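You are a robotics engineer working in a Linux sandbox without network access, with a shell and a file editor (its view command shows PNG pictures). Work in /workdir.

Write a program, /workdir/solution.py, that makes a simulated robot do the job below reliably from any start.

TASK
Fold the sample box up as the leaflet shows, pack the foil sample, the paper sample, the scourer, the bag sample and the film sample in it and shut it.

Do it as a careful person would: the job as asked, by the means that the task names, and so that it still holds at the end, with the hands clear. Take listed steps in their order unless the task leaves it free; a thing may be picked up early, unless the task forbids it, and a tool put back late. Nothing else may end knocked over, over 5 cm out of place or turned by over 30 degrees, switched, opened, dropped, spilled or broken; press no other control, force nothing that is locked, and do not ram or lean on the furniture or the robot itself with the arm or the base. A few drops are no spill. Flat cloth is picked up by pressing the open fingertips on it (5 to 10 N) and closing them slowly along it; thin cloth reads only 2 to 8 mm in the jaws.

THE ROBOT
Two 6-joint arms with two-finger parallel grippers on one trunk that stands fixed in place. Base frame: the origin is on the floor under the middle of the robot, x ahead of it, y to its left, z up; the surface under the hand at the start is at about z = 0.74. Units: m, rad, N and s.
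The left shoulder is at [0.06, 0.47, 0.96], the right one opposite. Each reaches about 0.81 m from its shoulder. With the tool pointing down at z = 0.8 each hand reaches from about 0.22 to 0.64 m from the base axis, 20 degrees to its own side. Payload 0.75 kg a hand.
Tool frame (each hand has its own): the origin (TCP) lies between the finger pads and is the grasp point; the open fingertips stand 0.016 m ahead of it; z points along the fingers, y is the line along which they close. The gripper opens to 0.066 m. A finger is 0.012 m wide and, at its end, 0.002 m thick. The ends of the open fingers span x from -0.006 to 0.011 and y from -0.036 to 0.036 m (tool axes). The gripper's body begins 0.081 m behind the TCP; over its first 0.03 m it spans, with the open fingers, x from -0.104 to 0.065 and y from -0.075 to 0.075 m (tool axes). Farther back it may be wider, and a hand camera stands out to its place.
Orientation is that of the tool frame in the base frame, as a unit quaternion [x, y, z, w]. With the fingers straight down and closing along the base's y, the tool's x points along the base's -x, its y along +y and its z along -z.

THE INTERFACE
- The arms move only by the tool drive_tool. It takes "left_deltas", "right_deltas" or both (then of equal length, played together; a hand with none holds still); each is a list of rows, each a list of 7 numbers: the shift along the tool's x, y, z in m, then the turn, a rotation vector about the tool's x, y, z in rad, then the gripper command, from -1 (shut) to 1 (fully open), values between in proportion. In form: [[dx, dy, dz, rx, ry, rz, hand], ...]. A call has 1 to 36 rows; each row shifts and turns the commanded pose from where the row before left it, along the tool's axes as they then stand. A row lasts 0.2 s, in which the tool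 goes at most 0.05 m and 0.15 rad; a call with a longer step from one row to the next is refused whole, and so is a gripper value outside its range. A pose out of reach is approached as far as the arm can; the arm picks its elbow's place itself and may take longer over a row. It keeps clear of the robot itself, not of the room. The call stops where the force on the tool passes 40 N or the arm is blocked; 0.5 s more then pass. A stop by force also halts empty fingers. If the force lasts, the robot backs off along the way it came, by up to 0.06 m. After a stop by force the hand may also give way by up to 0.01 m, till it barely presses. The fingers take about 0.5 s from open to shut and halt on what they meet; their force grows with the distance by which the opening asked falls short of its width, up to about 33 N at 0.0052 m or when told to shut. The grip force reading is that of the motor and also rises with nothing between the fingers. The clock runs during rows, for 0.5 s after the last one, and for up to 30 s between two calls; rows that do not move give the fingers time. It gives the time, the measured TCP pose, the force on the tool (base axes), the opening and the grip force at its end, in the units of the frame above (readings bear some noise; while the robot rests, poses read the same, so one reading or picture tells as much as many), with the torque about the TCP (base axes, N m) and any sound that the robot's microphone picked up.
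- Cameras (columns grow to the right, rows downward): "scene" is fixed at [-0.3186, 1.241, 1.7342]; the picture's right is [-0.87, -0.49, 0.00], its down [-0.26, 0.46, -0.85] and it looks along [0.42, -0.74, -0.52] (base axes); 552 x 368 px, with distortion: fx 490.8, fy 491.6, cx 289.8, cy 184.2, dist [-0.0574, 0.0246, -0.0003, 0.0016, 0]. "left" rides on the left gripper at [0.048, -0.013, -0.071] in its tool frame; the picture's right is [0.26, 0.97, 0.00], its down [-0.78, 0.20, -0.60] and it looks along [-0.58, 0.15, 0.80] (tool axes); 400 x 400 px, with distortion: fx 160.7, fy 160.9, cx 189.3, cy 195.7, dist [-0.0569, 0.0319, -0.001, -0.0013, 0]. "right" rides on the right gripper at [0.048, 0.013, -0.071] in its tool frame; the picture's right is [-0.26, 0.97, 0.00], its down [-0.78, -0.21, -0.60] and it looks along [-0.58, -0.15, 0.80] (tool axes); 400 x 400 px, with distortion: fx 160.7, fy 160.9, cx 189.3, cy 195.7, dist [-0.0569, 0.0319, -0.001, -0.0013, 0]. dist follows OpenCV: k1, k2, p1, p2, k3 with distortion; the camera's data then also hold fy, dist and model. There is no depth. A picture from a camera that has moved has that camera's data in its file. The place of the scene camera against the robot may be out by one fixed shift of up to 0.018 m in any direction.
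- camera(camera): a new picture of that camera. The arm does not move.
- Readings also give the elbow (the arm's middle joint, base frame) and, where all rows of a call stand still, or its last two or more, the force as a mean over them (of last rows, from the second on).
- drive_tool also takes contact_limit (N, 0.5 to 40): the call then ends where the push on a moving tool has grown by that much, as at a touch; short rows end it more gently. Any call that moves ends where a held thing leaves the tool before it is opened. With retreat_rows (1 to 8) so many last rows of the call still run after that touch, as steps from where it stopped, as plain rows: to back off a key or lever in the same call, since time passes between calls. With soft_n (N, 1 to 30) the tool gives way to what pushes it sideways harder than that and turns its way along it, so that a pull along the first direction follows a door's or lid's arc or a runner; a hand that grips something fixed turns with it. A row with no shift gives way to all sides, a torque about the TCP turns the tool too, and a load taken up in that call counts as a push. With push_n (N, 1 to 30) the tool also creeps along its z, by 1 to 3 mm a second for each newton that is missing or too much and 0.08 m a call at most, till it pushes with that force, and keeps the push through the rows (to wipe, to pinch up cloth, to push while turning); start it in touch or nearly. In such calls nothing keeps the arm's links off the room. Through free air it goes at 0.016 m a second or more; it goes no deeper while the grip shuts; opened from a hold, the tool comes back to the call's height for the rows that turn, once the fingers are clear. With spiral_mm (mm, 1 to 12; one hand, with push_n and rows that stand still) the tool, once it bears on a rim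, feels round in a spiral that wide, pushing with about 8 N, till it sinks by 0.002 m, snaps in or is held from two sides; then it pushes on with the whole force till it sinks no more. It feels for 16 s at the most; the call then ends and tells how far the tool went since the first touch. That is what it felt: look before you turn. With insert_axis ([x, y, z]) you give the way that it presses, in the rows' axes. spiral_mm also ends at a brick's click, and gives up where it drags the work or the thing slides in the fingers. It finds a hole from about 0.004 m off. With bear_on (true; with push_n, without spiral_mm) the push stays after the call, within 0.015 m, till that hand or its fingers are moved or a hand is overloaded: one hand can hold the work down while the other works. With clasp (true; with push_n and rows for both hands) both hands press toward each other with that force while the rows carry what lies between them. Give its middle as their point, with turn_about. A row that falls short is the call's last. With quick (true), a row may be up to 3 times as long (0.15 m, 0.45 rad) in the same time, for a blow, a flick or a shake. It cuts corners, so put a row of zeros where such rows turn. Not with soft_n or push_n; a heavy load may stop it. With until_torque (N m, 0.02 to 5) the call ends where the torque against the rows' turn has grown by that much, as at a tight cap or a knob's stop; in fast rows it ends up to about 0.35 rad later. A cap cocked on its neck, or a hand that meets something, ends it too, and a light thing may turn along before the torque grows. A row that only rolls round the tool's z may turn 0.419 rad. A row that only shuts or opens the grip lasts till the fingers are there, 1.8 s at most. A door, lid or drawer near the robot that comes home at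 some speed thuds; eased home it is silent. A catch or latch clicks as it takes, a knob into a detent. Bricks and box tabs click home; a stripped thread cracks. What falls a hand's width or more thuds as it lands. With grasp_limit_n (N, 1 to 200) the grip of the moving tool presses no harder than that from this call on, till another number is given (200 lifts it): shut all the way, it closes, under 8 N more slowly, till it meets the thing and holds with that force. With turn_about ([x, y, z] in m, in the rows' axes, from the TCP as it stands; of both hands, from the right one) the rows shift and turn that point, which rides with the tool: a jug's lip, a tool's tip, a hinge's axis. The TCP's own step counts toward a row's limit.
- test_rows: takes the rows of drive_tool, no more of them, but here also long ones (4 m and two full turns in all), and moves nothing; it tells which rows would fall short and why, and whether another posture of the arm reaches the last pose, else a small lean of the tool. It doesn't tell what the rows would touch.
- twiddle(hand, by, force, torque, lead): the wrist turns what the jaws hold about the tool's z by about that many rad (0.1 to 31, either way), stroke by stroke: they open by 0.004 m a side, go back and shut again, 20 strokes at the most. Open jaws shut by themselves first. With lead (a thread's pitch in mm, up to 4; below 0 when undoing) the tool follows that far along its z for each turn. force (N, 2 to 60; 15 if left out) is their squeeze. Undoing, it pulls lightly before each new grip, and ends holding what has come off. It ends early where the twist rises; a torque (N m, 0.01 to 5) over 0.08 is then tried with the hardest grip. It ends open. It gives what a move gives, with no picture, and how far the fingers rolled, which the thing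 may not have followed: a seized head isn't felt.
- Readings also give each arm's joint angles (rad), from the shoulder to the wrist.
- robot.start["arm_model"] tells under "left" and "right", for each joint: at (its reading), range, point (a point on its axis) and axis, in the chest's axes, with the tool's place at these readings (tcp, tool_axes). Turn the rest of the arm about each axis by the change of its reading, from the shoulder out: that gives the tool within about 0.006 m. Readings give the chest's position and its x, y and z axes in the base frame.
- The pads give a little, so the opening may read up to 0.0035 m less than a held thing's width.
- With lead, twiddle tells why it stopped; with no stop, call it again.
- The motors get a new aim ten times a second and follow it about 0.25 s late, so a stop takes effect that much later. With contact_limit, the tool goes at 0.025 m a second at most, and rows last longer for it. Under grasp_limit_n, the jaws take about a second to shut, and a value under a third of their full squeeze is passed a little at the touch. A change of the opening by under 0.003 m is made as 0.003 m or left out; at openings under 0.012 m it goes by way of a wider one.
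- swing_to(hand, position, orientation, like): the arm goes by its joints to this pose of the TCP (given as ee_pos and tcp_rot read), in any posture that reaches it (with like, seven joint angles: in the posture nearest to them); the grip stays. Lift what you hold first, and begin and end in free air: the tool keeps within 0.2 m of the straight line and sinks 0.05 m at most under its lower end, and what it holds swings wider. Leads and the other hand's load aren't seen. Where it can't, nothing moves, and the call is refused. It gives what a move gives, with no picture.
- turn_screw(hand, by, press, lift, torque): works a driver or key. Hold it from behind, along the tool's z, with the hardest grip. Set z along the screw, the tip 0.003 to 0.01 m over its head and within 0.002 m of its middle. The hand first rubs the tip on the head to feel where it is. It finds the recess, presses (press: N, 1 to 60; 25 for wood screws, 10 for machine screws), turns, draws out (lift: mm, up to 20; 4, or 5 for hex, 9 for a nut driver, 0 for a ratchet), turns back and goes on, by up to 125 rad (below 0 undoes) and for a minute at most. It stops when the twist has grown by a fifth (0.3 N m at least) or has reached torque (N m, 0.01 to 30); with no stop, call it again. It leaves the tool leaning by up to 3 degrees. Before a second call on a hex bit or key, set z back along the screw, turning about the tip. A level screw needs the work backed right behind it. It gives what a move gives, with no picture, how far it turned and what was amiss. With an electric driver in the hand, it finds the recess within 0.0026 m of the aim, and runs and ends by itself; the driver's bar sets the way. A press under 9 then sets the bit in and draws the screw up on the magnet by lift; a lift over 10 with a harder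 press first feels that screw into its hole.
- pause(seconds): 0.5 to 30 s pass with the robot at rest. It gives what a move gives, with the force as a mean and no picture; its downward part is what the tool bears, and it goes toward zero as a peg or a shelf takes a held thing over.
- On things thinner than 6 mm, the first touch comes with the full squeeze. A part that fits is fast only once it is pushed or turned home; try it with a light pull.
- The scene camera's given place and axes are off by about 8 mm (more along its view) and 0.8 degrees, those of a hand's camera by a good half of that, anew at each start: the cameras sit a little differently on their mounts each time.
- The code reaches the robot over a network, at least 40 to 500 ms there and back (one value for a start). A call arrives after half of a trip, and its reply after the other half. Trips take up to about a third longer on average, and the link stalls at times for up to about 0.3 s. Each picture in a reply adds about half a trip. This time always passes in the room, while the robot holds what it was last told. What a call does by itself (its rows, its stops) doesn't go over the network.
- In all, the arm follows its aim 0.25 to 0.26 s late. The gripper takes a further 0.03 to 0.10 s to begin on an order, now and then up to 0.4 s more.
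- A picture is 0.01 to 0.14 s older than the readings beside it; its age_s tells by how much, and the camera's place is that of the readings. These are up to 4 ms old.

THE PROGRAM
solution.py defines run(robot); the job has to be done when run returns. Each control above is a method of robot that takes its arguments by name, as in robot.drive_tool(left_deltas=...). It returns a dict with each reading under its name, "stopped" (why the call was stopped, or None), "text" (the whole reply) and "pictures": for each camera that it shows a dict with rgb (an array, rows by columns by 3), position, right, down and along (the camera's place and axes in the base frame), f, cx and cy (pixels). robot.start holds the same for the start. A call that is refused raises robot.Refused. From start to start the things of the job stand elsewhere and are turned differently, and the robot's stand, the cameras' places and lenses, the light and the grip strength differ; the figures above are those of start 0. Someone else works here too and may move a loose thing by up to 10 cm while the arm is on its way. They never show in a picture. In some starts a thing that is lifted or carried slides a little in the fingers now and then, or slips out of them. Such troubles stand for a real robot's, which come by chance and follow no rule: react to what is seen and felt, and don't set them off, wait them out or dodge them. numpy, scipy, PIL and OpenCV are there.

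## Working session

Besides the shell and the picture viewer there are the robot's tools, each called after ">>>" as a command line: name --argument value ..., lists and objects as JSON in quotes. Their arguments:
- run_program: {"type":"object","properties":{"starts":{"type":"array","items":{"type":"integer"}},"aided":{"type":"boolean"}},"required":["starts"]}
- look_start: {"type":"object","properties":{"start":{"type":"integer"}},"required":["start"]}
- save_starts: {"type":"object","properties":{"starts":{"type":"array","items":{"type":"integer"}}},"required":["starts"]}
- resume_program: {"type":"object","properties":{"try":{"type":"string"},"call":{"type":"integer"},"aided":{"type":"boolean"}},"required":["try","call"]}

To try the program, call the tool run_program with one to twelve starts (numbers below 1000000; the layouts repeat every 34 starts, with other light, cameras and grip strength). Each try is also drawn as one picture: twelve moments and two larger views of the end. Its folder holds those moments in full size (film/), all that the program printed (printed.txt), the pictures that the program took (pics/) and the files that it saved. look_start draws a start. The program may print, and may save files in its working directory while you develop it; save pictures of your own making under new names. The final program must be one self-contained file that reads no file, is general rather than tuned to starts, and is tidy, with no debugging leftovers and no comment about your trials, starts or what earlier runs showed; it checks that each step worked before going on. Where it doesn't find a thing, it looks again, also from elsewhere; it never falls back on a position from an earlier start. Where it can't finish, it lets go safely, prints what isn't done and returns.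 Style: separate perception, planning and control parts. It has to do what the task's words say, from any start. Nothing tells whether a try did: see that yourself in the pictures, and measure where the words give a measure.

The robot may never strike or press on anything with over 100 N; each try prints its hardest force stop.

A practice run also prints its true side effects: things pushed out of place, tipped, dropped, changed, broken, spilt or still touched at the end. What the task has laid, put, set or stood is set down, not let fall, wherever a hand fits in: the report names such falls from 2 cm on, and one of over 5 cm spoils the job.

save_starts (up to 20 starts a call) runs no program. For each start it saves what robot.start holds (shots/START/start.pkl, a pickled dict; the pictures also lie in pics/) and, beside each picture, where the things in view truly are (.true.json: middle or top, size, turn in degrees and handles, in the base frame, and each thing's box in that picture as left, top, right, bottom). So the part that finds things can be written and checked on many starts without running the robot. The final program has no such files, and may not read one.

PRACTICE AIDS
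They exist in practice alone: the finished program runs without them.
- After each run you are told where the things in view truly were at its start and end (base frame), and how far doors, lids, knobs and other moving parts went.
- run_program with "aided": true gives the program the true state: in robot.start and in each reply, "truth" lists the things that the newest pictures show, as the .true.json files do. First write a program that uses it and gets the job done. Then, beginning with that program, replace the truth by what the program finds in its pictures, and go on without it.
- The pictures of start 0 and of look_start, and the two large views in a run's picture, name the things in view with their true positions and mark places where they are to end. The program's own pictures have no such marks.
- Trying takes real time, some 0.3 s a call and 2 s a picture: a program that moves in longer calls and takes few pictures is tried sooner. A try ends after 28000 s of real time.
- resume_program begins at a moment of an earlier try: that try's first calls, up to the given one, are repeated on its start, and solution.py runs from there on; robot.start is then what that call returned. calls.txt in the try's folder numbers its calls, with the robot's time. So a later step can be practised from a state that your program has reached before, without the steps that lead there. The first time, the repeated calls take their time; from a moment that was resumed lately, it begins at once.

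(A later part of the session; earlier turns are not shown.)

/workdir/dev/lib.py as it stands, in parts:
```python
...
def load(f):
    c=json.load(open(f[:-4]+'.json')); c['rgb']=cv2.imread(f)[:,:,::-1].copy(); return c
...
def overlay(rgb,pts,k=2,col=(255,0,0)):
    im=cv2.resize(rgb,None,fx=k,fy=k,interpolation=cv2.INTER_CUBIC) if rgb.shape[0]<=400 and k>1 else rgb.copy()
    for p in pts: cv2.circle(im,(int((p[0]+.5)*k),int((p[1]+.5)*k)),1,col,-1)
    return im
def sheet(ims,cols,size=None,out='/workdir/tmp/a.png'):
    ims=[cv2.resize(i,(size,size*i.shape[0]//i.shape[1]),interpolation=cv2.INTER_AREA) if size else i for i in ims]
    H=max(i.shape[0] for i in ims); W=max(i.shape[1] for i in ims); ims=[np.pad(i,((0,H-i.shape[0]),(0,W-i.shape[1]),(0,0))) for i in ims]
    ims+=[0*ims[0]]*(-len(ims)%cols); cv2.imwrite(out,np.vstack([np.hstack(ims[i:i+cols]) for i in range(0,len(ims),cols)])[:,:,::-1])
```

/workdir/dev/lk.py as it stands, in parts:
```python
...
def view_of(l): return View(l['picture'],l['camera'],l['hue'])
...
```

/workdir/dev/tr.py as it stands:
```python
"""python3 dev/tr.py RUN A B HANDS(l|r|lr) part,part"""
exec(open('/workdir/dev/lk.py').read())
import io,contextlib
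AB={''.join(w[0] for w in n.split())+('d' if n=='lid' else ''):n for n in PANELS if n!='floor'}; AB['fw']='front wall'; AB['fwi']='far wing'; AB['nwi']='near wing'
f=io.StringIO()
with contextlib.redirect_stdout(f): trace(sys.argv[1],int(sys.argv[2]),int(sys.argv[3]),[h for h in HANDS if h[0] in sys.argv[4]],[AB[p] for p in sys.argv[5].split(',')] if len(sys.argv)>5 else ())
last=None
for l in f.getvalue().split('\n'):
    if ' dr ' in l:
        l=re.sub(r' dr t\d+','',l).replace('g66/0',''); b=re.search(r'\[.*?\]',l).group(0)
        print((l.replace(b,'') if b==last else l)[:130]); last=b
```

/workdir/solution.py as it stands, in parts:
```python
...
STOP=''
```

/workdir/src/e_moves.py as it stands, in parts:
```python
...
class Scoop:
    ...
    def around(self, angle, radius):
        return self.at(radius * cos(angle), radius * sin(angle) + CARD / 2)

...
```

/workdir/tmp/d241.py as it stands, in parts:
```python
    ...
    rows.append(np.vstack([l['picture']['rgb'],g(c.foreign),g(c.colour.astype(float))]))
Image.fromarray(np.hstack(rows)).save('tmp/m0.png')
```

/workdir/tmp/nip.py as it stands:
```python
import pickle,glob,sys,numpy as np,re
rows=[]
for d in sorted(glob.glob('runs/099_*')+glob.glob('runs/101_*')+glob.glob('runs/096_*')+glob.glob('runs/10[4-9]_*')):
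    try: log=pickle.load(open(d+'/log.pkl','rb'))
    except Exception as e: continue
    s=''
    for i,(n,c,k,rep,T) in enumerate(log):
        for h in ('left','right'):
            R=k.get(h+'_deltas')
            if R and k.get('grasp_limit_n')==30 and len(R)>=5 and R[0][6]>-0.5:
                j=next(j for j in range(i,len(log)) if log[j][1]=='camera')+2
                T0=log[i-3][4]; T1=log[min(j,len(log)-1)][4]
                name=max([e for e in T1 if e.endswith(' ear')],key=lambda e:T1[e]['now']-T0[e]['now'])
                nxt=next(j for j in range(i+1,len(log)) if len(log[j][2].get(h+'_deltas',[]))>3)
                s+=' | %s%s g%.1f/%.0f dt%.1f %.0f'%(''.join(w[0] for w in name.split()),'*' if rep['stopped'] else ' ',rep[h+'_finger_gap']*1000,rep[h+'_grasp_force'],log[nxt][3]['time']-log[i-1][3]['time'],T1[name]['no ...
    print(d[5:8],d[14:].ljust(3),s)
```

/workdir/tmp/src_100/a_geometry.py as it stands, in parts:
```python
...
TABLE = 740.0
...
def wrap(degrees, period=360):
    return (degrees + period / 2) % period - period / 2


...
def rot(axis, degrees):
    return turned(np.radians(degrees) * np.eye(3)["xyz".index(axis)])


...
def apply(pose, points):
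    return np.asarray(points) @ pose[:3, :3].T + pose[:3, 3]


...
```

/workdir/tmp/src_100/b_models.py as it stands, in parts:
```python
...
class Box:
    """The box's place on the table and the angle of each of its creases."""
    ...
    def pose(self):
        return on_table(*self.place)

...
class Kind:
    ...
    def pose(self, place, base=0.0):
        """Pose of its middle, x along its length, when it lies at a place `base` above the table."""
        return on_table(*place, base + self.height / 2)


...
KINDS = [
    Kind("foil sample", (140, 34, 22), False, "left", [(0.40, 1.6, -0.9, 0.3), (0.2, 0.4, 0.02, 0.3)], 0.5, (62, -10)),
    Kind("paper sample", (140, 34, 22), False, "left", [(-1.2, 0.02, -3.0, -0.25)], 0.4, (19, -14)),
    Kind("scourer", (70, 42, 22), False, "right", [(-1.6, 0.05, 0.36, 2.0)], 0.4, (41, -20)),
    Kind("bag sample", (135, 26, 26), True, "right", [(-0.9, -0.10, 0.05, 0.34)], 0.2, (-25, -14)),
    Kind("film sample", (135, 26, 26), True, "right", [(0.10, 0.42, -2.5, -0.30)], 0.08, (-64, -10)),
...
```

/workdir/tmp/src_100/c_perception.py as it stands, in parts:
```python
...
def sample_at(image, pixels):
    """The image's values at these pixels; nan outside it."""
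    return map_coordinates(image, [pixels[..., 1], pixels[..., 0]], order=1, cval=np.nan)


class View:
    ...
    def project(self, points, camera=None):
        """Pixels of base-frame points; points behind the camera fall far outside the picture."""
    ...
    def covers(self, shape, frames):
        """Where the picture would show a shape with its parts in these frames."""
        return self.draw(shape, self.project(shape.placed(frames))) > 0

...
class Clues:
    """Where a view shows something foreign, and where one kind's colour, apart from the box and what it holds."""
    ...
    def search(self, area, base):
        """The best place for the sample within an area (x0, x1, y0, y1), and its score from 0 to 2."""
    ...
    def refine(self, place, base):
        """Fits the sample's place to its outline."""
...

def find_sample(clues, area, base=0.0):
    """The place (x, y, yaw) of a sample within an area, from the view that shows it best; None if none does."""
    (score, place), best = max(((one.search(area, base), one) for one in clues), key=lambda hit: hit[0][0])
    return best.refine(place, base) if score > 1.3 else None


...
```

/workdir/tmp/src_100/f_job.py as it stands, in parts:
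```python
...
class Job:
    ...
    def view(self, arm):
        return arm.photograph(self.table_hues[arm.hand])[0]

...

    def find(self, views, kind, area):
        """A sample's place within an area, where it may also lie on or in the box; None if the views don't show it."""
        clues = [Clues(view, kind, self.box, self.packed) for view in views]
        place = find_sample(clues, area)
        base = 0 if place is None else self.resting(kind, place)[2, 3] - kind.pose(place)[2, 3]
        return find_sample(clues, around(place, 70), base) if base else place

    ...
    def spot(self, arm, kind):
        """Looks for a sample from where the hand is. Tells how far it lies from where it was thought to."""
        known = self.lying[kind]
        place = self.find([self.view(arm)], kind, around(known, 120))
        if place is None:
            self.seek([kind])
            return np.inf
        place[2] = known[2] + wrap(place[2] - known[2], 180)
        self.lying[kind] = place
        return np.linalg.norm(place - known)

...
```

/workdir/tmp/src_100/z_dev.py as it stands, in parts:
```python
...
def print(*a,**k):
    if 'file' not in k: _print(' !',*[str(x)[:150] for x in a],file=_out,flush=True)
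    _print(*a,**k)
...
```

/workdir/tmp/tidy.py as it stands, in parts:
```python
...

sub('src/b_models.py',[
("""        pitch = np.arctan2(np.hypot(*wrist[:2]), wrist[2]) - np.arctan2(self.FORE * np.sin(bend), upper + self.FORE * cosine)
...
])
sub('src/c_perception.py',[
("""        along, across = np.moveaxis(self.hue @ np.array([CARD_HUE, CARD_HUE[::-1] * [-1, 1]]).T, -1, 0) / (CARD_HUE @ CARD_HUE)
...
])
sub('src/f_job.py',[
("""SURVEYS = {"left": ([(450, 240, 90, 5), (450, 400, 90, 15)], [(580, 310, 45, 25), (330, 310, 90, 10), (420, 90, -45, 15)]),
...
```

```bash
cd /workdir && cat > tmp/scores2.py <<'E'
exec(open('/workdir/dev/lk.py').read())
S=pickle.load(open('tmp/spots.pkl','rb')); K={k.name:k for k in KINDS}
res=[]
for i,s in enumerate(S):
    l=s['l']; kind=K[s['kind']]; tp=s['tp']
    v=view_of(l); box=Box(*l['box'])
    px=v.project(apply(kind.pose(tp),kind.shape.points))
    vis=np.isfinite(sample_at(v.other,px)).mean()
    c=Clues(v,kind,box,{})
    sc,p=c.search(around(tp,120),0); q=c.refine(p,0)
    e=q-tp; e[2]=wrap(e[2],180); loc=rot('z',-tp[2])[:2,:2]@e[:2]
    m=cv2.dilate(v.covers(kind.shape,kind.pose(tp)[None]).astype(np.uint8),np.ones((21,21)))>0
    c.foreign=np.where(m,0,c.foreign); c.colour=np.where(m,0,c.colour).astype(np.float32)
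    fs,fp=c.search(around(tp,120),0)
    res.append((i,s['run'],s['n'],kind.name,l['step'][:4],l['tool'][2,3]-TABLE,np.linalg.norm(l['tool'][:2,3]-tp[:2]),vis,sc,loc[0],loc[1],e[2],fs,np.linalg.norm(fp[:2]-tp[:2])))
pickle.dump(res,open('tmp/scores.pkl','wb'))
E
time python3 tmp/scores2.py; python3 - <<'E'
import pickle,numpy as np
R=pickle.load(open('/workdir/tmp/scores.pkl','rb'))
for kind in sorted({r[3] for r in R}):
    for nm,sel in (('close',lambda r:r[5]<110 and r[6]<60),('lookout',lambda r:110<=r[5]<215 and r[6]<160),('survey',lambda r:r[5]>=215 and r[7]>.8)):
        A=[r for r in R if r[3]==kind and sel(r)]
        if not A: continue
        sc=np.array([r[8] for r in A]); fs=np.array([r[12] for r in A])
        print(kind.ljust(13),nm.ljust(8),len(A),'true',np.percentile(sc,[0,2,10,50]).round(2),'false',np.percentile(fs,[50,90,98,100]).round(2),'err',np.percentile(np.abs([r[9:12] for r in A]),95,axis=0).round(1))
for r in R:
    if r[5]<215 and r[6]<160 and r[8]<1.4: print(r[:5],np.round(r[5:],2))
E
```

```text
bag sample    close    80 true [1.1  1.2  1.35 1.6 ] false [0.42 0.59 0.66 0.73] err [11.1  5.8  4.6]
bag sample    lookout  93 true [0.46 0.84 1.4  1.68] false [0.52 0.72 0.79 0.86] err [11.7  4.7  1.4]
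bag sample    survey   89 true [0.83 0.86 1.18 1.66] false [0.69 0.88 1.01 1.06] err [8.4 2.8 2.2]
film sample   close    61 true [1.5  1.53 1.67 1.77] false [0.27 0.5  0.67 1.03] err [8.2 2.8 5.1]
film sample   lookout  81 true [0.51 0.68 1.6  1.76] false [0.69 1.18 1.38 1.39] err [24.7  5.6  5.6]
film sample   survey   57 true [1.57 1.63 1.68 1.82] false [0.43 0.51 0.58 0.62] err [5.4 2.5 0.8]
foil sample   close    50 true [1.44 1.72 1.83 1.92] false [0.46 0.68 0.8  0.93] err [3.5 5.2 0.6]
foil sample   lookout  80 true [0.94 1.32 1.73 1.93] false [0.56 0.89 0.94 0.95] err [20.2  4.8  1. ]
foil sample   survey   63 true [1.39 1.82 1.86 1.91] false [0.37 0.74 0.76 0.77] err [4.2 5.1 1.6]
paper sample  close    67 true [1.64 1.7  1.8  1.87] false [0.26 0.56 0.61 0.81] err [5.9 5.6 1.5]
paper sample  lookout  86 true [0.67 1.44 1.81 1.92] false [0.41 0.92 0.96 0.96] err [36.   7.6  4.9]
paper sample  survey   39 true [1.68 1.68 1.74 1.85] false [0.38 0.8  0.91 0.91] err [5.3 5.3 5.4]
scourer       close    39 true [1.71 1.74 1.78 1.9 ] false [0.52 0.61 0.78 0.85] err [6.5 5.4 1.9]
scourer       lookout  86 true [0.43 0.48 1.31 1.89] false [0.53 0.6  0.64 0.7 ] err [52.2 40.  59.6]
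scourer       survey   98 true [1.6  1.65 1.7  1.81] false [0.49 0.6  0.64 0.66] err [18.   7.9 88.6]
(56, '096_start51', 73, 'scourer', 'clea') [ 1.6983e+02  1.4690e+02  1.4000e-01  6.0000e-01 -1.0081e+02  4.3460e+01
 -3.4960e+01  6.0000e-01  1.1314e+02]
(106, '096_start52', 79, 'scourer', 'clea') [ 1.7532e+02  1.5905e+02  9.0000e-02  5.0000e-01  6.1460e+01 -6.6500e+01
  5.1000e+00  5.0000e-01  9.8950e+01]
(120, '096_start52', 100, 'film sample', 'clea') [172.89 158.85   0.32   0.51 159.11  39.96  29.1    0.51 164.05]
(153, '096_start53', 58, 'scourer', 'clea') [ 63.1  154.69   0.     0.63  32.99 129.96  33.06   0.63 133.15]
(156, '096_start53', 60, 'scourer', 'clea') [ 62.73 153.06   0.     0.6   26.41 125.69  32.88   0.6  131.03]
(159, '096_start53', 62, 'scourer', 'clea') [ 62.04 156.1    0.     0.62  34.68 131.05  32.83   0.62 133.15]
(171, '096_start53', 96, 'scourer', 'clea') [170.31 101.4    0.47   0.96  -8.79 -10.78 -23.25   0.53 116.62]
(283, '096_start58', 72, 'bag sample', 'clea') [173.95 155.35   0.26   0.7   54.65  56.75  88.4    0.52 136.53]
(285, '096_start58', 74, 'scourer', 'clea') [ 62.56  94.95   0.28   1.12 -23.72 -12.08  75.84   0.52  73.43]
(286, '096_start58', 74, 'bag sample', 'clea') [6.2560e+01 1.5547e+02 2.0000e-02 5.6000e-01 8.0130e+01 1.1216e+02
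 2.6700e+00 5.6000e-01 1.3868e+02]
(288, '096_start58', 89, 'scourer', 'clea') [ 168.82  153.82    0.      0.48 -100.99  -90.77    0.5     0.48  133.69]
(289, '096_start58', 89, 'bag sample', 'clea') [168.82 111.44   0.6    0.86  34.49  -2.55  -0.48   0.76 113.7 ]
(293, '096_start58', 91, 'film sample', 'clea') [173.62 117.9    0.4    1.06  14.83  -0.35   1.08   0.73 116.28]
(296, '096_start58', 93, 'film sample', 'clea') [ 62.56 119.44   0.13   0.68  77.   -86.96 -21.08   0.68 116.28]
(365, '096_start59', 598, 'bag sample', 'pack') [174.59  17.95   1.     1.21  -0.51  -0.6   -0.82   0.39 153.67]
(366, '096_start59', 600, 'bag sample', 'pack') [ 6.433e+01  1.410e+00  1.000e+00  1.320e+00  3.300e-01 -1.000e-02
 -3.200e-01  4.100e-01  5.381e+01]
(417, '096_start63', 58, 'scourer', 'clea') [ 63.56 151.54   0.24   0.48  43.44 122.15 -67.24   0.48 142.04]
(454, '096_start75', 73, 'film sample', 'clea') [ 171.24  135.56    0.23    0.68 -125.6   -61.54   -7.24    0.68  140.91]
(513, '099_start103', 60, 'scourer', 'clea') [ 63.3  154.84   0.34   0.99  -1.43  12.64  23.44   0.56 158.49]
(576, '099_start108', 93, 'paper sample', 'clea') [169.75 143.55   0.     0.67 -68.78  99.03  71.78   0.67 121.06]
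(600, '099_start112', 56, 'scourer', 'clea') [176.31 147.56   0.33   1.32  16.32  14.47 -89.63   0.24 117.71]
(602, '099_start112', 58, 'scourer', 'clea') [  65.    154.25    0.      0.27   58.18 -101.17  -76.24    0.27  118.46]
(611, '099_start112', 93, 'foil sample', 'clea') [170.15 156.22   0.53   1.32  -1.34  13.41  16.03   0.75 143.22]
(677, '099_start51', 73, 'scourer', 'clea') [ 1.7049e+02  1.4673e+02  1.4000e-01  6.0000e-01 -1.0072e+02  4.7810e+01
 -3.3570e+01  6.0000e-01  1.1600e+02]
(813, '099_start66', 92, 'scourer', 'clea') [170.51 143.43   0.35   0.91 -16.91  -2.39   1.06   0.56 117.64]
(819, '099_start66', 97, 'paper sample', 'clea') [ 64.   144.63   0.34   1.13 -63.49  17.04 -62.69   0.88 146.48]
(856, '099_start67', 76, 'foil sample', 'clea') [175.51 137.88   0.81   0.94  65.33  -3.81 -17.77   0.82 132.42]
(858, '099_start67', 78, 'foil sample', 'clea') [ 63.06 134.86   0.47   1.38  65.73  -4.56 -26.89   0.84 130.78]
(860, '099_start67', 80, 'foil sample', 'clea') [ 63.52 133.74   0.45   1.24  68.41  -4.99 -28.22   0.84 130.78]
(898, '099_start75', 73, 'film sample', 'clea') [ 171.18  135.95    0.25    0.67 -125.41  -64.06   -7.      0.67  144.22]
(960, '101_start213', 56, 'scourer', 'clea') [ 1.7618e+02  1.5380e+02  3.8000e-01  1.3000e+00 -1.2000e-01  6.6000e-01
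  8.0000e-01  6.0000e-01  1.2560e+02]
(963, '101_start213', 58, 'scourer', 'clea') [ 6.3280e+01  1.5477e+02  1.0000e-02  6.0000e-01 -9.6680e+01  6.3840e+01
  2.3160e+01  6.0000e-01  1.2244e+02]
(969, '101_start213', 62, 'scourer', 'clea') [ 63.07 158.16   0.16   0.73  -8.21   0.67  74.79   0.69 116.28]
(1064, '104_start241', 638, 'bag sample', 'pack') [175.82  29.42   1.     1.38   5.41  -0.6   -0.96   0.43  91.21]
(1065, '104_start241', 640, 'bag sample', 'pack') [ 61.14   8.77   1.     1.1    6.12   0.3   -0.42   0.49 152.84]
(1069, '104_start241', 648, 'bag sample', 'pack') [175.05  23.38   1.     1.31   5.48  -0.29  -0.74   0.38  96.17]
(1074, '104_start241', 658, 'bag sample', 'pack') [ 63.48   6.96   0.99   1.2    5.92  -0.16  -0.51   0.48 158.49]
(1078, '104_start241', 666, 'bag sample', 'pack') [174.51  38.97   1.     1.35   5.64  -0.77  -1.24   0.48  88.81]
(1079, '104_start241', 668, 'bag sample', 'pack') [ 6.5630e+01  7.8100e+00  9.8000e-01  1.2100e+00  5.9700e+00 -3.0000e-02
 -6.3000e-01  4.7000e-01  1.5849e+02]
(1084, '104_start241', 678, 'bag sample', 'pack') [ 6.4610e+01  8.0200e+00  1.0000e+00  1.1900e+00  6.1300e+00 -7.0000e-02
 -4.9000e-01  4.8000e-01  1.5849e+02]
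(1089, '104_start241', 688, 'bag sample', 'pack') [ 64.06   7.63   0.98   1.24   6.27   0.17  -0.59   0.48 158.49]
(1093, '104_start241', 696, 'bag sample', 'pack') [174.21  38.37   1.     1.34   5.48  -0.74  -0.87   0.47  88.36]
(1094, '104_start241', 698, 'bag sample', 'pack') [ 65.53   8.59   0.99   1.25   6.27   0.    -0.51   0.49 158.49]
(1098, '104_start241', 706, 'bag sample', 'pack') [175.37  39.01   1.     1.4    5.47  -0.71  -1.05   0.48  88.81]
(1099, '104_start241', 708, 'bag sample', 'pack') [ 6.4000e+01  8.7200e+00  9.9000e-01  1.2500e+00  6.1200e+00  5.0000e-02
 -5.0000e-01  4.9000e-01  1.5849e+02]
(1134, '104_start243', 91, 'scourer', 'clea') [175.24 143.93   0.     0.47  13.95 125.3  -83.67   0.47 128.06]
(1174, '104_start245', 73, 'film sample', 'clea') [ 169.54  137.58    0.27    0.69 -123.3   -62.53   -6.3     0.69  140.91]
(1218, '104_start248', 93, 'foil sample', 'clea') [169.84 157.14   0.44   1.32 -26.2    2.31   1.27   0.74 143.22]
(1276, '104_start251', 56, 'bag sample', 'clea') [ 1.7484e+02  1.5699e+02  5.0000e-02  4.6000e-01  8.2050e+01 -7.6600e+01
 -2.2030e+01  4.6000e-01  1.1607e+02]
(1279, '104_start251', 58, 'bag sample', 'clea') [ 62.66 159.27   0.     0.52  81.14 -77.14 -18.43   0.52 116.28]
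(1282, '104_start251', 73, 'bag sample', 'clea') [167.68 119.13   0.78   1.14  -1.21  -1.41   0.48   0.77 121.92]
(1375, '104_start256', 77, 'scourer', 'clea') [ 1.7519e+02  1.5629e+02  4.0000e-02  4.3000e-01 -1.4389e+02  2.9770e+01
  5.9640e+01  4.3000e-01  1.5121e+02]
(1387, '104_start256', 98, 'scourer', 'clea') [171.38  94.99   0.34   1.37 -17.9   11.38  47.02   0.51 120.33]
(1421, '104_start257', 58, 'scourer', 'clea') [6.2100e+01 1.5531e+02 3.0000e-02 7.0000e-01 3.3310e+01 1.3118e+02
 3.3410e+01 7.0000e-01 1.3315e+02]
(1496, '104_start263', 77, 'paper sample', 'clea') [ 62.54 156.17   0.23   1.1   24.01   3.96  23.9    0.67 139.94]
(1507, '104_start263', 657, 'bag sample', 'pack') [63.02  1.52  1.    1.36  0.84  0.3  -0.63  0.41 50.91]
real	4m3.084s
user	4m0.785s
sys	0m0.436s
```

```bash
cd /workdir && cat > tmp/scores3.py <<'E'
exec(open('/workdir/dev/lk.py').read())
S=pickle.load(open('tmp/spots.pkl','rb')); K={k.name:k for k in KINDS}
R=pickle.load(open('tmp/scores.pkl','rb'))
best={}
for r in R:
    if r[4]=='find': best[r[1],r[3]]=max(best.get((r[1],r[3]),0),r[8])
for k in K: print(k,np.sort([v for (a,b),v in best.items() if b==k])[:6].round(2))
F=[r for r in R if r[12]>1.0]
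for r in F: print(r[:5],np.round(r[5:],2))
ims=[]
for r in sorted(F,key=lambda r:-r[12])[:4]+sorted([r for r in R if r[3]=='bag sample' and r[7]>.95],key=lambda r:r[8])[:30:4]:
    s=S[r[0]]; l=s['l']; kind=K[s['kind']]; tp=s['tp']; v=view_of(l); c=Clues(v,kind,Box(*l['box']),{})
    m=cv2.dilate(v.covers(kind.shape,kind.pose(tp)[None]).astype(np.uint8),np.ones((21,21)))>0
    c.foreign=np.where(m,0,c.foreign); c.colour=np.where(m,0,c.colour).astype(np.float32)
    fs,fp=c.search(around(tp,120),0)
    im=overlay(l['picture']['rgb'],v.project(apply(kind.pose(fp),kind.shape.points))[::6],1)
    cv2.putText(im,'%s %s %.2f/%.2f'%(r[1][9:],r[3][:4],r[8],r[12]),(3,15),0,.5,(255,255,0)); ims.append(im)
sheet(ims,4,out='tmp/m0.png')
E
python3 tmp/scores3.py
```

```text
foil sample [1.67 1.83 1.83 1.86 1.89 1.9 ]
paper sample [1.62 1.68 1.69 1.72 1.73 1.74]
scourer [1.74 1.76 1.79 1.81 1.82 1.83]
bag sample [1.42 1.45 1.46 1.48 1.53 1.56]
film sample [1.66 1.71 1.78 1.78 1.79 1.79]
(52, '096_start51', 56, 'film sample', 'clea') [175.22   2.21   1.     1.79  -3.7    0.34   0.79   1.02 142.04]
(184, '096_start53', 622, 'film sample', 'pack') [174.26  18.67   1.     1.74  -1.55  -1.94  -0.56   1.39 138.68]
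(370, '096_start61', 44, 'bag sample', 'find') [266.63 185.26   0.88   1.6    5.63   0.79  -1.77   1.06 114.61]
(402, '096_start63', 44, 'bag sample', 'find') [267.82  76.99   1.     1.72  -1.69  -0.48   0.7    1.03 135.35]
(431, '096_start63', 595, 'film sample', 'pack') [171.57   6.42   1.     1.78  -0.76  -0.18   0.56   1.25 128.81]
(469, '096_start75', 669, 'film sample', 'pack') [174.58  15.32   1.     1.78  -1.37   0.43   0.38   1.18 127.12]
(760, '099_start64', 642, 'film sample', 'pack') [173.99  20.56   1.     1.77   1.64   0.06   0.49   1.36 136.53]
(803, '099_start66', 58, 'film sample', 'clea') [ 61.02   7.48   1.     1.85 -10.18   0.2    0.     1.03 121.46]
(913, '099_start75', 658, 'film sample', 'pack') [172.5   17.32   1.     1.79  -0.75   0.     0.59   1.38 128.81]
(1030, '104_start239', 629, 'film sample', 'pack') [176.22  10.06   1.     1.83  -1.49  -0.73   0.03   1.28 116.07]
(1191, '104_start245', 619, 'film sample', 'pack') [173.84   6.86   1.     1.76   0.01  -0.06   0.87   1.39 127.12]
(1228, '104_start248', 629, 'film sample', 'pack') [173.93   7.43   1.     1.79  -0.01   0.32  -0.06   1.2  128.81]
(1448, '104_start257', 656, 'film sample', 'pack') [171.7   18.47   1.     1.71  -1.57  -0.6    0.23   1.28 136.53]
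```

View /workdir/tmp/m0.png

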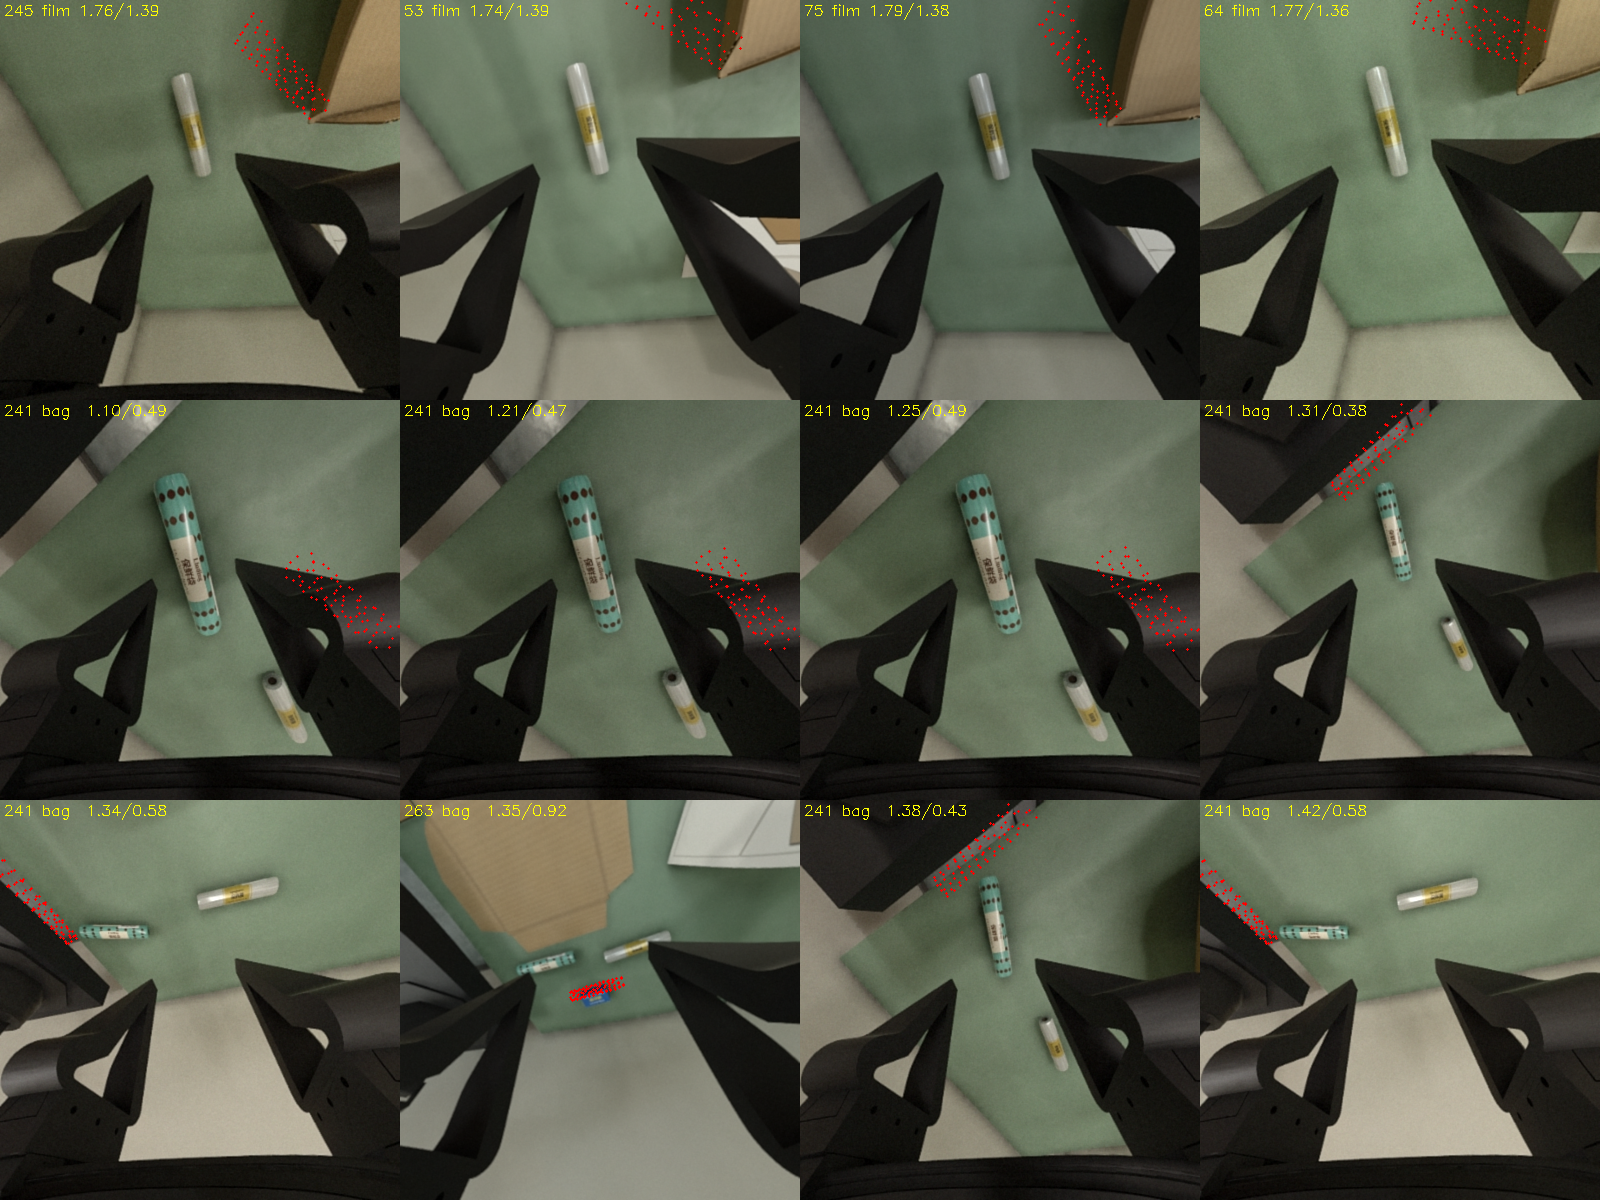

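```bash
cd /workdir && cat > tmp/scores4.py <<'E'
exec(open('/workdir/dev/lk.py').read())
S=pickle.load(open('tmp/spots.pkl','rb')); K={k.name:k for k in KINDS}
R=[r for r in pickle.load(open('tmp/scores.pkl','rb')) if r[3]=='bag sample' and r[7]>.85 and (r[5]>215 or r[6]<60)]
print(len(R))
kind=K['bag sample']
V=[((-0.9,-0.10,0.05,0.34),0.2),((-0.9,-0.10,0.0,0.34),0.2),((-0.9,-0.10,-0.05,0.34),0.2),((-0.9,-0.12,-0.1,0.34),0.2),((-0.9,-0.08,0.0,0.34),0.2),((-0.9,-0.10,0.05,0.34),0.15),((-0.9,-0.10,0.0,0.34),0.17)]
out=[[] for _ in V]
for r in sorted(R,key=lambda r:r[8])[:45]+sorted(R,key=lambda r:-r[12])[:25]:
    s=S[r[0]]; l=s['l']; tp=s['tp']; v=view_of(l)
    m=cv2.dilate(v.covers(kind.shape,kind.pose(tp)[None]).astype(np.uint8),np.ones((21,21)))>0
    for o,(h,sh) in zip(out,V):
        kind.hues=[h]; kind.share=sh
        c=Clues(v,kind,Box(*l['box']),{})
        sc,p=c.search(around(tp,40),0)
        c.foreign=np.where(m,0,c.foreign); c.colour=np.where(m,0,c.colour).astype(np.float32)
        o.append((sc,c.search(around(tp,120),0)[0]))
for o,v in zip(out,V):
    o=np.array(o); print(v,'true',np.sort(o[:,0])[[0,1,2,5,10,20]].round(2),'false',np.sort(o[:,1])[[-20,-10,-5,-2,-1]].round(2))
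E
time python3 tmp/scores4.py
```

```text
257
((-0.9, -0.1, 0.05, 0.34), 0.2) true [0.83 0.85 0.87 0.98 1.19 1.26] false [0.84 0.89 0.92 1.03 1.06]
((-0.9, -0.1, 0.0, 0.34), 0.2) true [1.32 1.33 1.33 1.34 1.36 1.39] false [0.84 0.89 0.92 1.03 1.06]
((-0.9, -0.1, -0.05, 0.34), 0.2) true [1.32 1.33 1.33 1.34 1.36 1.39] false [0.84 0.89 0.92 1.03 1.06]
((-0.9, -0.12, -0.1, 0.34), 0.2) true [1.32 1.33 1.33 1.34 1.36 1.39] false [0.77 0.81 0.87 0.9  0.92]
((-0.9, -0.08, 0.0, 0.34), 0.2) true [1.32 1.33 1.33 1.34 1.36 1.39] false [0.9  0.99 1.06 1.19 1.26]
((-0.9, -0.1, 0.05, 0.34), 0.15) true [1.   1.02 1.04 1.18 1.32 1.37] false [0.94 1.02 1.1  1.19 1.28]
((-0.9, -0.1, 0.0, 0.34), 0.17) true [1.32 1.33 1.34 1.34 1.36 1.39] false [0.89 0.95 1.02 1.12 1.18]
real	0m59.951s
user	0m59.078s
sys	0m0.361s
```

```bash
cd /workdir && python3 - <<'E'
import re
def sub(f,a,b):
    s=open(f).read(); assert s.count(a)==1,(f,a); open(f,'w').write(s.replace(a,b))
sub('src/b_models.py','[(-0.9, -0.10, 0.05, 0.34)]','[(-0.9, -0.12, -0.1, 0.34)]')
sub('src/c_perception.py','''def find_sample(clues, area, base=0.0):
    """The place (x, y, yaw) of a sample within an area, from the view that shows it best; None if none does."""''','''def find_sample(clues, area, least, base=0.0):
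    """The place (x, y, yaw) of a sample within an area, from the view that scores best; None if none gets `least`."""''')
sub('src/c_perception.py','if score > 1.3 else None','if score > least else None')
sub('src/f_job.py','''    def find(self, views, kind, area):''','''    def find(self, views, kind, area, least=1.3):''')
sub('src/f_job.py','place = find_sample(clues, area)','place = find_sample(clues, area, least)')
sub('src/f_job.py','find_sample(clues, around(place, 70), base)','find_sample(clues, around(place, 70), least, base)')
sub('src/f_job.py','''        known = self.lying[kind]
        place = self.find([self.view(arm)], kind, around(known, 120))
        if place is None:
''','''        views, known = [self.view(arm)], self.lying[kind]
        place = self.find(views, kind, around(known, 120))
        if place is None:           # in shade it stands out less, which will do where it is expected
            place = self.find(views, kind, around(known, 25), 1.05)
        if place is None:
''')
E
grep -n "find_sample" -r src dev | grep -v pyc; python3 tmp/nip.py | tail -12
python3 - <<'E'
import pickle,glob,numpy as np
for d in sorted(glob.glob('/workdir/runs/104_*')):
    log=pickle.load(open(d+'/log.pkl','rb'))
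    for i,(n,c,k,rep,T) in enumerate(log):
        for h in ('left','right'):
            R=k.get(h+'_deltas')
            if R and k.get('grasp_limit_n')==30 and len(R)>=5 and R[0][6]>-0.5 and rep['stopped']:
                print(d[-12:])
                for n2,c2,k2,r2,T2 in log[i-1:i+5]:
                    if 'time' in r2: print('   ',n2,c2,[(a[0],len(b)) for a,b in k2.items() if a.endswith('deltas')],'t%.1f'%r2['time'],'g%.1f/%.0f'%(r2[h+'_finger_gap']*1000,r2[h+'_grasp_force']),(r2['stopped'] or '')[:30])
E
```

```text
src/c_perception.py:288:def find_sample(clues, area, least, base=0.0):
src/f_job.py:64:        yield "find the samples", self.find_samples
src/f_job.py:215:        place = find_sample(clues, area, least)
src/f_job.py:217:        return find_sample(clues, around(place, 70), least, base) if base else place
src/f_job.py:233:    def find_samples(self):
104 239  | lfe  g8.8/5 dt3.3 89 | lbe  g8.8/4 dt3.4 89 | rfe  g8.4/7 dt3.5 90 | rbe  g8.0/30 dt3.7 89
104 241  | lfe* g8.4/7 dt6.0 97 | lbe  g8.4/6 dt3.4 89 | rfe  g7.8/19 dt3.4 89 | rbe  g8.4/9 dt3.4 89
104 243  | lfe  g7.9/13 dt3.5 90 | lbe  g8.4/8 dt3.4 89 | rfe  g8.4/9 dt3.4 89 | rbe  g7.9/20 dt3.5 90
104 245  | lfe  g8.3/7 dt3.3 88 | lbe  g8.3/5 dt3.6 90 | rfe  g8.3/11 dt3.3 89 | rbe* g8.0/18 dt6.4 98
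104 248  | lfe* g7.9/3 dt5.9 98 | lbe  g8.6/11 dt4.0 91 | rfe  g8.3/8 dt4.1 91 | rbe  g8.3/8 dt4.0 89
104 250  | lfe  g12.1/0 dt4.4 90 | lbe  g8.4/12 dt3.7 89 | rfe  g8.1/9 dt4.3 93 | rbe  g8.4/9 dt3.8 90
104 251  | lfe* g11.7/1 dt6.6 98 | lbe  g8.4/11 dt3.9 89 | rfe  g8.9/7 dt4.0 92 | rbe* g8.5/12 dt5.8 97
104 253  | lfe* g8.7/2 dt8.9 100 | lbe  g8.1/28 dt4.8 93 | rfe  g8.1/12 dt5.0 94 | rbe  g8.1/6 dt5.0 94
104 256  | lfe* g8.0/20 dt6.8 98 | lbe  g8.4/3 dt4.1 92 | rfe  g8.0/19 dt3.6 90 | rbe  g8.7/5 dt3.6 90
104 257  | lfe* g8.1/10 dt7.1 99 | lbe  g8.7/6 dt4.3 92 | rfe  g8.4/8 dt3.9 90 | rbe  g8.4/8 dt4.4 90
104 260  | lfe  g8.6/3 dt3.8 92 | lbe  g8.3/4 dt3.3 90 | rfe  g8.6/10 dt3.4 88 | rbe  g8.0/30 dt3.3 89
104 263  | lfe  g8.7/6 dt4.1 90 | lbe  g8.4/3 dt4.4 91 | rfe  g8.4/9 dt4.0 91 | rbe  g8.4/4 dt3.9 90
104_start241
    220 drive_tool [('l', 6)] t306.3 g40.3/0 
    221 drive_tool [('l', 5)] t308.9 g8.4/7 stopped in row 5 (left hand): 
    222 drive_tool [('r', 1)] t309.7 g8.1/6 
    223 drive_tool [('l', 1)] t310.5 g8.4/7 
    224 drive_tool [('l', 6)] t312.3 g35.0/0 
    225 swing_to [] t313.6 g35.0/0 
104_start245
    308 drive_tool [('r', 6)] t424.7 g39.8/0 
    309 drive_tool [('r', 5)] t427.4 g8.0/18 stopped in row 5 (right hand):
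    310 drive_tool [('l', 1)] t428.6 g7.8/29 
    311 drive_tool [('r', 1)] t429.4 g7.8/29 
    312 drive_tool [('r', 6)] t431.1 g34.8/0 
    313 swing_to [] t432.2 g34.8/0 
104_start248
    167 drive_tool [('l', 6)] t251.0 g40.3/0 
    168 drive_tool [('l', 5)] t253.4 g7.9/3 stopped in row 5 (left hand): 
    169 drive_tool [('r', 1)] t254.2 g7.9/3 
    170 drive_tool [('l', 1)] t255.1 g7.9/3 
    171 drive_tool [('l', 6)] t256.9 g35.3/0 
    172 swing_to [] t258.3 g35.3/0 
104_start251
    170 drive_tool [('l', 6)] t239.1 g40.0/0 
    171 drive_tool [('l', 5)] t241.3 g11.7/1 stopped in row 5 (left hand): 
    172 drive_tool [('r', 1)] t242.6 g7.9/11 
    173 drive_tool [('l', 1)] t243.9 g9.2/13 
    174 drive_tool [('l', 6)] t245.7 g35.2/0 
    175 swing_to [] t247.0 g35.2/0 
104_start251
    342 drive_tool [('r', 6)] t485.1 g39.6/0 
    343 drive_tool [('r', 5)] t487.5 g8.5/12 stopped in row 5 (right hand):
    344 drive_tool [('l', 1)] t488.3 g8.5/12 
    345 drive_tool [('r', 1)] t489.1 g8.5/13 
    346 drive_tool [('r', 6)] t490.9 g35.1/0 
    347 swing_to [] t492.0 g35.1/0 
104_start253
    213 drive_tool [('l', 6)] t407.6 g40.5/0 
    214 drive_tool [('l', 5)] t410.4 g8.7/2 stopped in row 5 (left hand): 
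    215 drive_tool [('r', 1)] t412.2 g8.7/11 
    216 drive_tool [('l', 1)] t414.3 g8.4/8 
    217 drive_tool [('l', 6)] t416.5 g35.4/0 
    218 swing_to [] t418.2 g35.4/0 
104_start256
    177 drive_tool [('l', 6)] t267.2 g39.9/0 
    178 drive_tool [('l', 5)] t269.9 g8.0/20 stopped in row 5 (left hand): 
    179 drive_tool [('r', 1)] t271.2 g8.4/7 
    180 drive_tool [('l', 1)] t272.1 g8.4/7 
    181 drive_tool [('l', 6)] t274.0 g34.6/0 
    182 swing_to [] t275.4 g34.6/0 
104_start257
    167 drive_tool [('l', 6)] t271.9 g40.0/0 
    168 drive_tool [('l', 5)] t274.8 g8.1/10 stopped in row 5 (left hand): 
    169 drive_tool [('r', 1)] t275.9 g8.4/4 
    170 drive_tool [('l', 1)] t276.9 g8.7/3 
    171 drive_tool [('l', 6)] t279.0 g34.7/0 
    172 swing_to [] t280.5 g34.7/0 
```

```bash
cd /workdir && python3 - <<'E'
import pickle,glob,re,numpy as np
for d in sorted(glob.glob('/workdir/runs/104_*')+glob.glob('/workdir/runs/099_*')+glob.glob('/workdir/runs/096_*')+glob.glob('/workdir/runs/101_*')):
    try: log=pickle.load(open(d+'/log.pkl','rb'))
    except: continue
    out=open(d+'/out.txt').read()
    st={int(m[1]):int(m[2]) for m in re.finditer(r'^(\d+) #(\d+) t',out,re.M)}
    if 10 not in st: continue
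    s=''
    for n,c,k,r,T in log:
        if st[10]<n<=st.get(11,9999) and c=='drive_tool':
            if 'right_deltas' in k and len(k['right_deltas'])==3 and k['right_deltas'][0][6]==-1: s+=' %.0f'%np.linalg.norm(r['right_ft_force'])
            if 'click' in r['text'].split('heard')[-1] and 'heard' in r['text']: s+='*'
            if r['stopped'] and 'held' not in r['stopped']: s+=' STOP(%s)'%('l' if 'left' in r['stopped'] else 'r')
    print(d[14:17],d[23:].ljust(3),s)
E
sed -n '/^10 /,/^11 /p' runs/104_start250/out.txt | cut -c1-200
```

```text
096 49   15 21 27 33 24 29 35* 30
096 51   STOP(l) 14 19 27* 27
096 52   14 21 28* 27
096 53   14 23 28 32* 30
096 54   13 23 29 34* 32
096 57   22 20 27 31* 28
096 58   16 22 29 36* 30
096 59   14 21 29* 26
096 61   STOP(l) 14 22 29* 31
096 63   12 24 28* 28
096 75   19 24 31 35 23 31 35 25 31 35 24 32 34 17 22 28* 30
096 80   STOP(l) 15 24 30 33 23 31 34 25 28 36 21 29 32 STOP(l) STOP(l)
099 103  16 21 29 31 23 29 32 22 28 33 22 29 34 12 20 28* 27
099 108  21 25 30 33 24 34 35 24 30 34 23 28 30* 30
099 112  12 21 29* 26
099 116  10 21 27* 27
099 51   16 23 27* 27
099 57   15 23 28 33 22 29 34 24 30 34 23 29 33 14 23 28* 28
099 64   15 21 27 31* 26
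099 65   18 25 28 33* 28
099 66   12 21 27* 25
099 67   14 25 29* 37
099 75   12 21 28* 27
099 80   26 29 31* 27
101 213  13 21 28 33* 26
101 235  17 27 34 37* 33
104 239  16 22 29 33* 29
104 241  12 26 28* 33
104 243  13 23 28 35* 30
104 245  15 22 29 35* 27
104 248  13 21 26* 26
104 250  24 32 34 3 STOP(r) STOP(l) STOP(l) 13 24 28* 30
104 251  20 23 31* 27
104 253  12 20 27 34* 29
104 256  14 22 27 33* 26
104 257  14 24 30 33* 33
104 260  18 21 28* 27
104 263  15 24 29 34 23 29 31 23 34 36 20 28 32 19 26 33* 29
10 #337 t543 roll the inner wall over and latch it
  #347 STOP stopped in row 3 (left hand): the held thing left the tool; the commanded pose is now the measured one
  #361 STOP stopped in row 2 (right hand): the force on the tool passed its limit at 40 N (the readings are from after the stop); the commande
 ! Backing off: stopped in row 2 (right hand): the force on the tool passed its limit at 40 N (the readings are from after the stop); the commanded pose is now the me
  #376 t607 [424.8, 8.2, -3.4] e(4 -3 0.6) a0.86 fw=48/52 ~wt=0/38 iw=85/75 ~nfe=92/87
  #381 t615 [424.7, 7.6, -3.8] e(4 -3 0.2) a0.89 ~wt=0/38 ~iw=85/75 ~nfe=92/87
  #392 t632 [419.8, 38.1, -3.4] e(4 5 0.6) a0.89 ~fw=48/41 ~wt=0/37 ~iw=85/75 ~nfe=92/86
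  #403 STOP stopped in row 3 (left hand): the force on the tool passed its limit at 40 N (the readings are from after the stop); the commanded
 ! Backing off: stopped in row 3 (left hand): the force on the tool passed its limit at 40 N (the readings are from after the stop); the commanded pose is now the mea
  #418 t674 [420.1, 33.2, -3.9] e(3 1 1.1) a0.99 fw=53/52 ~wt=0/36 iw=110/74
  #428 STOP stopped in row 3 (left hand): the force on the tool passed its limit at 40 N (the readings are from after the stop); the commanded
 ! Backing off: stopped in row 3 (left hand): the force on the tool passed its limit at 40 N (the readings are from after the stop); the commanded pose is now the mea
  #443 t714 [421.2, 32.6, -4.7] e(3 2 1.3) a0.98 fw=53/52 ~wt=0/36 iw=110/74
  #454 STOP stopped in row 3 (left hand): the held thing left the tool; the commanded pose is now the measured one
  #469 heard: click, click
  #475 latch_front_wall 
  #480 t777 [421.6, 26.3, -5.0] e(2 3 1.0) a0.98 fw=85/90 ~wt=90/82 ~iw=90/97
11 #480 t777 place the box for its lid
```

```bash
cd /workdir && python3 dev/tr.py 104_start250 338 362 l fs,ns,ffe,nfe,fw,wt,iw | cut -c1-150; echo; python3 dev/tr.py 104_start250 394 404 l fs,ns,ffe,nfe,fw,wt,iw | cut -c1-150; echo;  python3 dev/tr.py 104_start250 419 429 l fs,ns,ffe,nfe,fw,wt,iw | cut -c1-150; echo; python3 dev/tr.py 104_start250 444 462 l fs,ns,ffe,nfe,fw,wt,iw | cut -c1-150
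```

```text
339 [419 21 -4.2]  l(54 127 18) F(-16 12 5) 90 85 90 92 20 1 58 
340 [420 21 -4.2]  l(59 83 64) F(22 -9 -8) 85 85 90 92 64 1 58 
341 [419 21 -4.2]  l(57 78 85)g66/1 F(4 -0 3) 85 85 90 92 84 1 58 
342   l(57 81 83)g54/1 F(3 -1 5) 85 85 90 92 85 1 57 
343   l(52 74 59)g54/0 F(-18 13 2) 85 85 90 92 81 5 83 
344   l(53 74 46)g54/0 F(-14 11 8) 85 85 90 92 80 7 99 
345   l(53 73 36)g51/1 F(-7 4 8) 86 88 90 92 81 8 108 
346   l(53 72 24)g48/1 F(-1 -1 9) 88 88 89 92 85 9 120 
347 [420 21 -4.2]  l(53 75 21)g35/1 F(-1 1 1) 90 89 90 92 89 8 134 stopped in row 3 (left hand): the held thing left the tool; the
348   l(53 75 21)g35/1 F(0 0 0) 90 89 90 92 89 8 134 
349   l(53 74 21)g34/6 F(-2 0 -3) 90 89 90 92 89 8 134 
350 [422 20 -5.2]  l(54 84 23)g8/31 F(-24 22 0) 90 90 90 92 90 57 122 
351 [423 20 -5.2]  l(54 84 23)g8/32 F(-14 13 1) 90 90 90 92 90 58 122 
352 [423 19 -5.2]  l(54 85 24)g8/31 F(-11 10 2) 90 90 90 90 90 58 121 
354 [425 19 -5.2]  l(53 84 24)g8/31 F(-1 1 1) 90 90 90 90 90 58 121 
355 [425 18 -4.2]  l(55 84 24)g8/31 F(-2 2 1) 90 90 90 90 90 59 121 
356 [425 19 -5.2]  l(53 85 23)g8/31 F(-2 1 1) 90 90 90 90 90 59 121 
357 [425 19 -4.2]  l(55 84 22)g9/7 F(11 -10 2) 90 90 90 90 90 59 120 
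358 [426 18 -4.2]  l(54 85 22)g9/6 F(-13 12 -2) 90 90 90 90 90 60 120 
359 [427 19 -4.2]  l(53 85 22)g9/7 F(-9 10 -2) 90 90 90 90 90 61 119 
360   l(53 86 21)g9/7 F(-9 10 -2) 90 90 90 90 90 66 114 
361 [426 19 -4.2]  l(53 85 19)g9/6 F(-7 6 -0) 90 88 90 90 90 75 105 stopped in row 2 (right hand): the force on the tool passed it
362   l(55 84 23)g23/0 F(-10 9 -0) 90 88 90 90 90 70 109 

395 [419 36 -3.2]  l(-77 290 213) F(12 -6 -1) 90 85 90 86 41 37 75 
396   l(-77 290 213) F(11 -6 0) 90 85 90 86 41 37 75 
398   l(56 108 52) F(-20 15 12) 90 89 91 86 50 40 82 
399 [420 35 -3.2]  l(56 81 61) F(18 -10 -9) 90 85 90 86 66 37 75 
400   l(55 83 80) F(4 -2 3) 90 85 90 86 78 36 74 
401   l(56 87 79)g54/0 F(4 -2 5) 90 85 90 86 78 36 74 
402   l(56 79 69)g54/0 F(-20 15 16) 90 85 90 86 76 36 74 
403 [421 35 -3.2]  l(55 72 70)g54/0 F(10 -7 2) 90 85 90 86 83 36 74 stopped in row 3 (left hand): the force on the tool passed its
404 [421 35 -4.2]  l(56 74 73) F(-5 4 -0) 90 85 90 86 75 36 74 

420 [420 35 -4.2]  l(-84 291 214) F(10 -3 -0) 90 85 90 92 52 36 74 
421   l(-84 291 214) F(10 -4 0) 90 85 90 92 52 36 74 
423   l(55 101 53) F(-16 12 4) 90 88 90 92 59 39 79 
424   l(54 77 61) F(19 -10 -8) 90 85 90 92 69 37 75 
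425 [419 34 -4.2]  l(58 79 85) F(4 -2 4) 90 85 90 92 84 36 74 
426   l(58 83 84)g53/0 F(-1 -0 7) 90 85 90 92 81 36 74 
427   l(58 73 70)g53/0 F(-19 13 14) 90 85 90 92 83 36 74 
428   l(58 67 71)g53/0 F(-3 3 1) 90 85 92 92 90 36 74 stopped in row 3 (left hand): the force on the tool passed its limit at 40 N
429 [420 34 -4.2]  l(59 65 75) F(-15 10 -1) 90 85 90 92 85 36 74 

445 [422 36 -5.2]  l(-91 288 214) F(10 -4 -0) 90 85 90 91 52 36 74 
446 [423 36 -5.2]  l(-92 288 214) F(8 -4 -1) 90 85 90 91 52 36 74 
448 [422 36 -5.2]  l(54 100 51) F(-18 12 6) 90 90 90 91 60 39 80 
449   l(53 75 61) F(20 -10 -8) 90 85 90 91 73 37 74 
450   l(56 77 84) F(4 -1 4) 90 85 90 91 86 36 74 
451 [422 35 -5.2]  l(55 80 83)g53/0 F(-2 2 7) 90 85 90 91 85 36 74 
452   l(51 75 53)g54/1 F(-19 13 2) 90 85 90 91 77 36 74 
453   l(51 74 43)g54/1 F(-18 14 6) 90 85 90 91 76 36 74 
454   l(52 72 34)g51/1 F(4 -2 0) 90 90 90 91 78 39 81 stopped in row 3 (left hand): the held thing left the tool; the commanded po
455   l(52 72 34)g51/0 F(4 -2 -1) 90 90 90 91 78 39 82 
456   l(52 72 34)g51/1 F(2 1 -1) 90 90 90 91 77 39 82 
457 [423 34 -5.2]  l(54 73 33)g47/3 F(10 -3 6) 90 90 90 91 78 38 86 
458 [424 33 -6.2]  l(53 74 33)g38/29 F(-19 16 7) 90 90 90 91 83 11 117 
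459 [425 31 -6.2]  l(54 84 26)g8/30 F(-22 22 2) 90 88 90 91 90 60 119 
460 [425 30 -6.2]  l(53 85 27)g8/30 F(-19 18 3) 90 88 90 91 90 60 119 
461 [425 29 -6.2]  l(54 85 27)g8/30 F(-17 15 2) 90 88 90 90 90 60 119 
```

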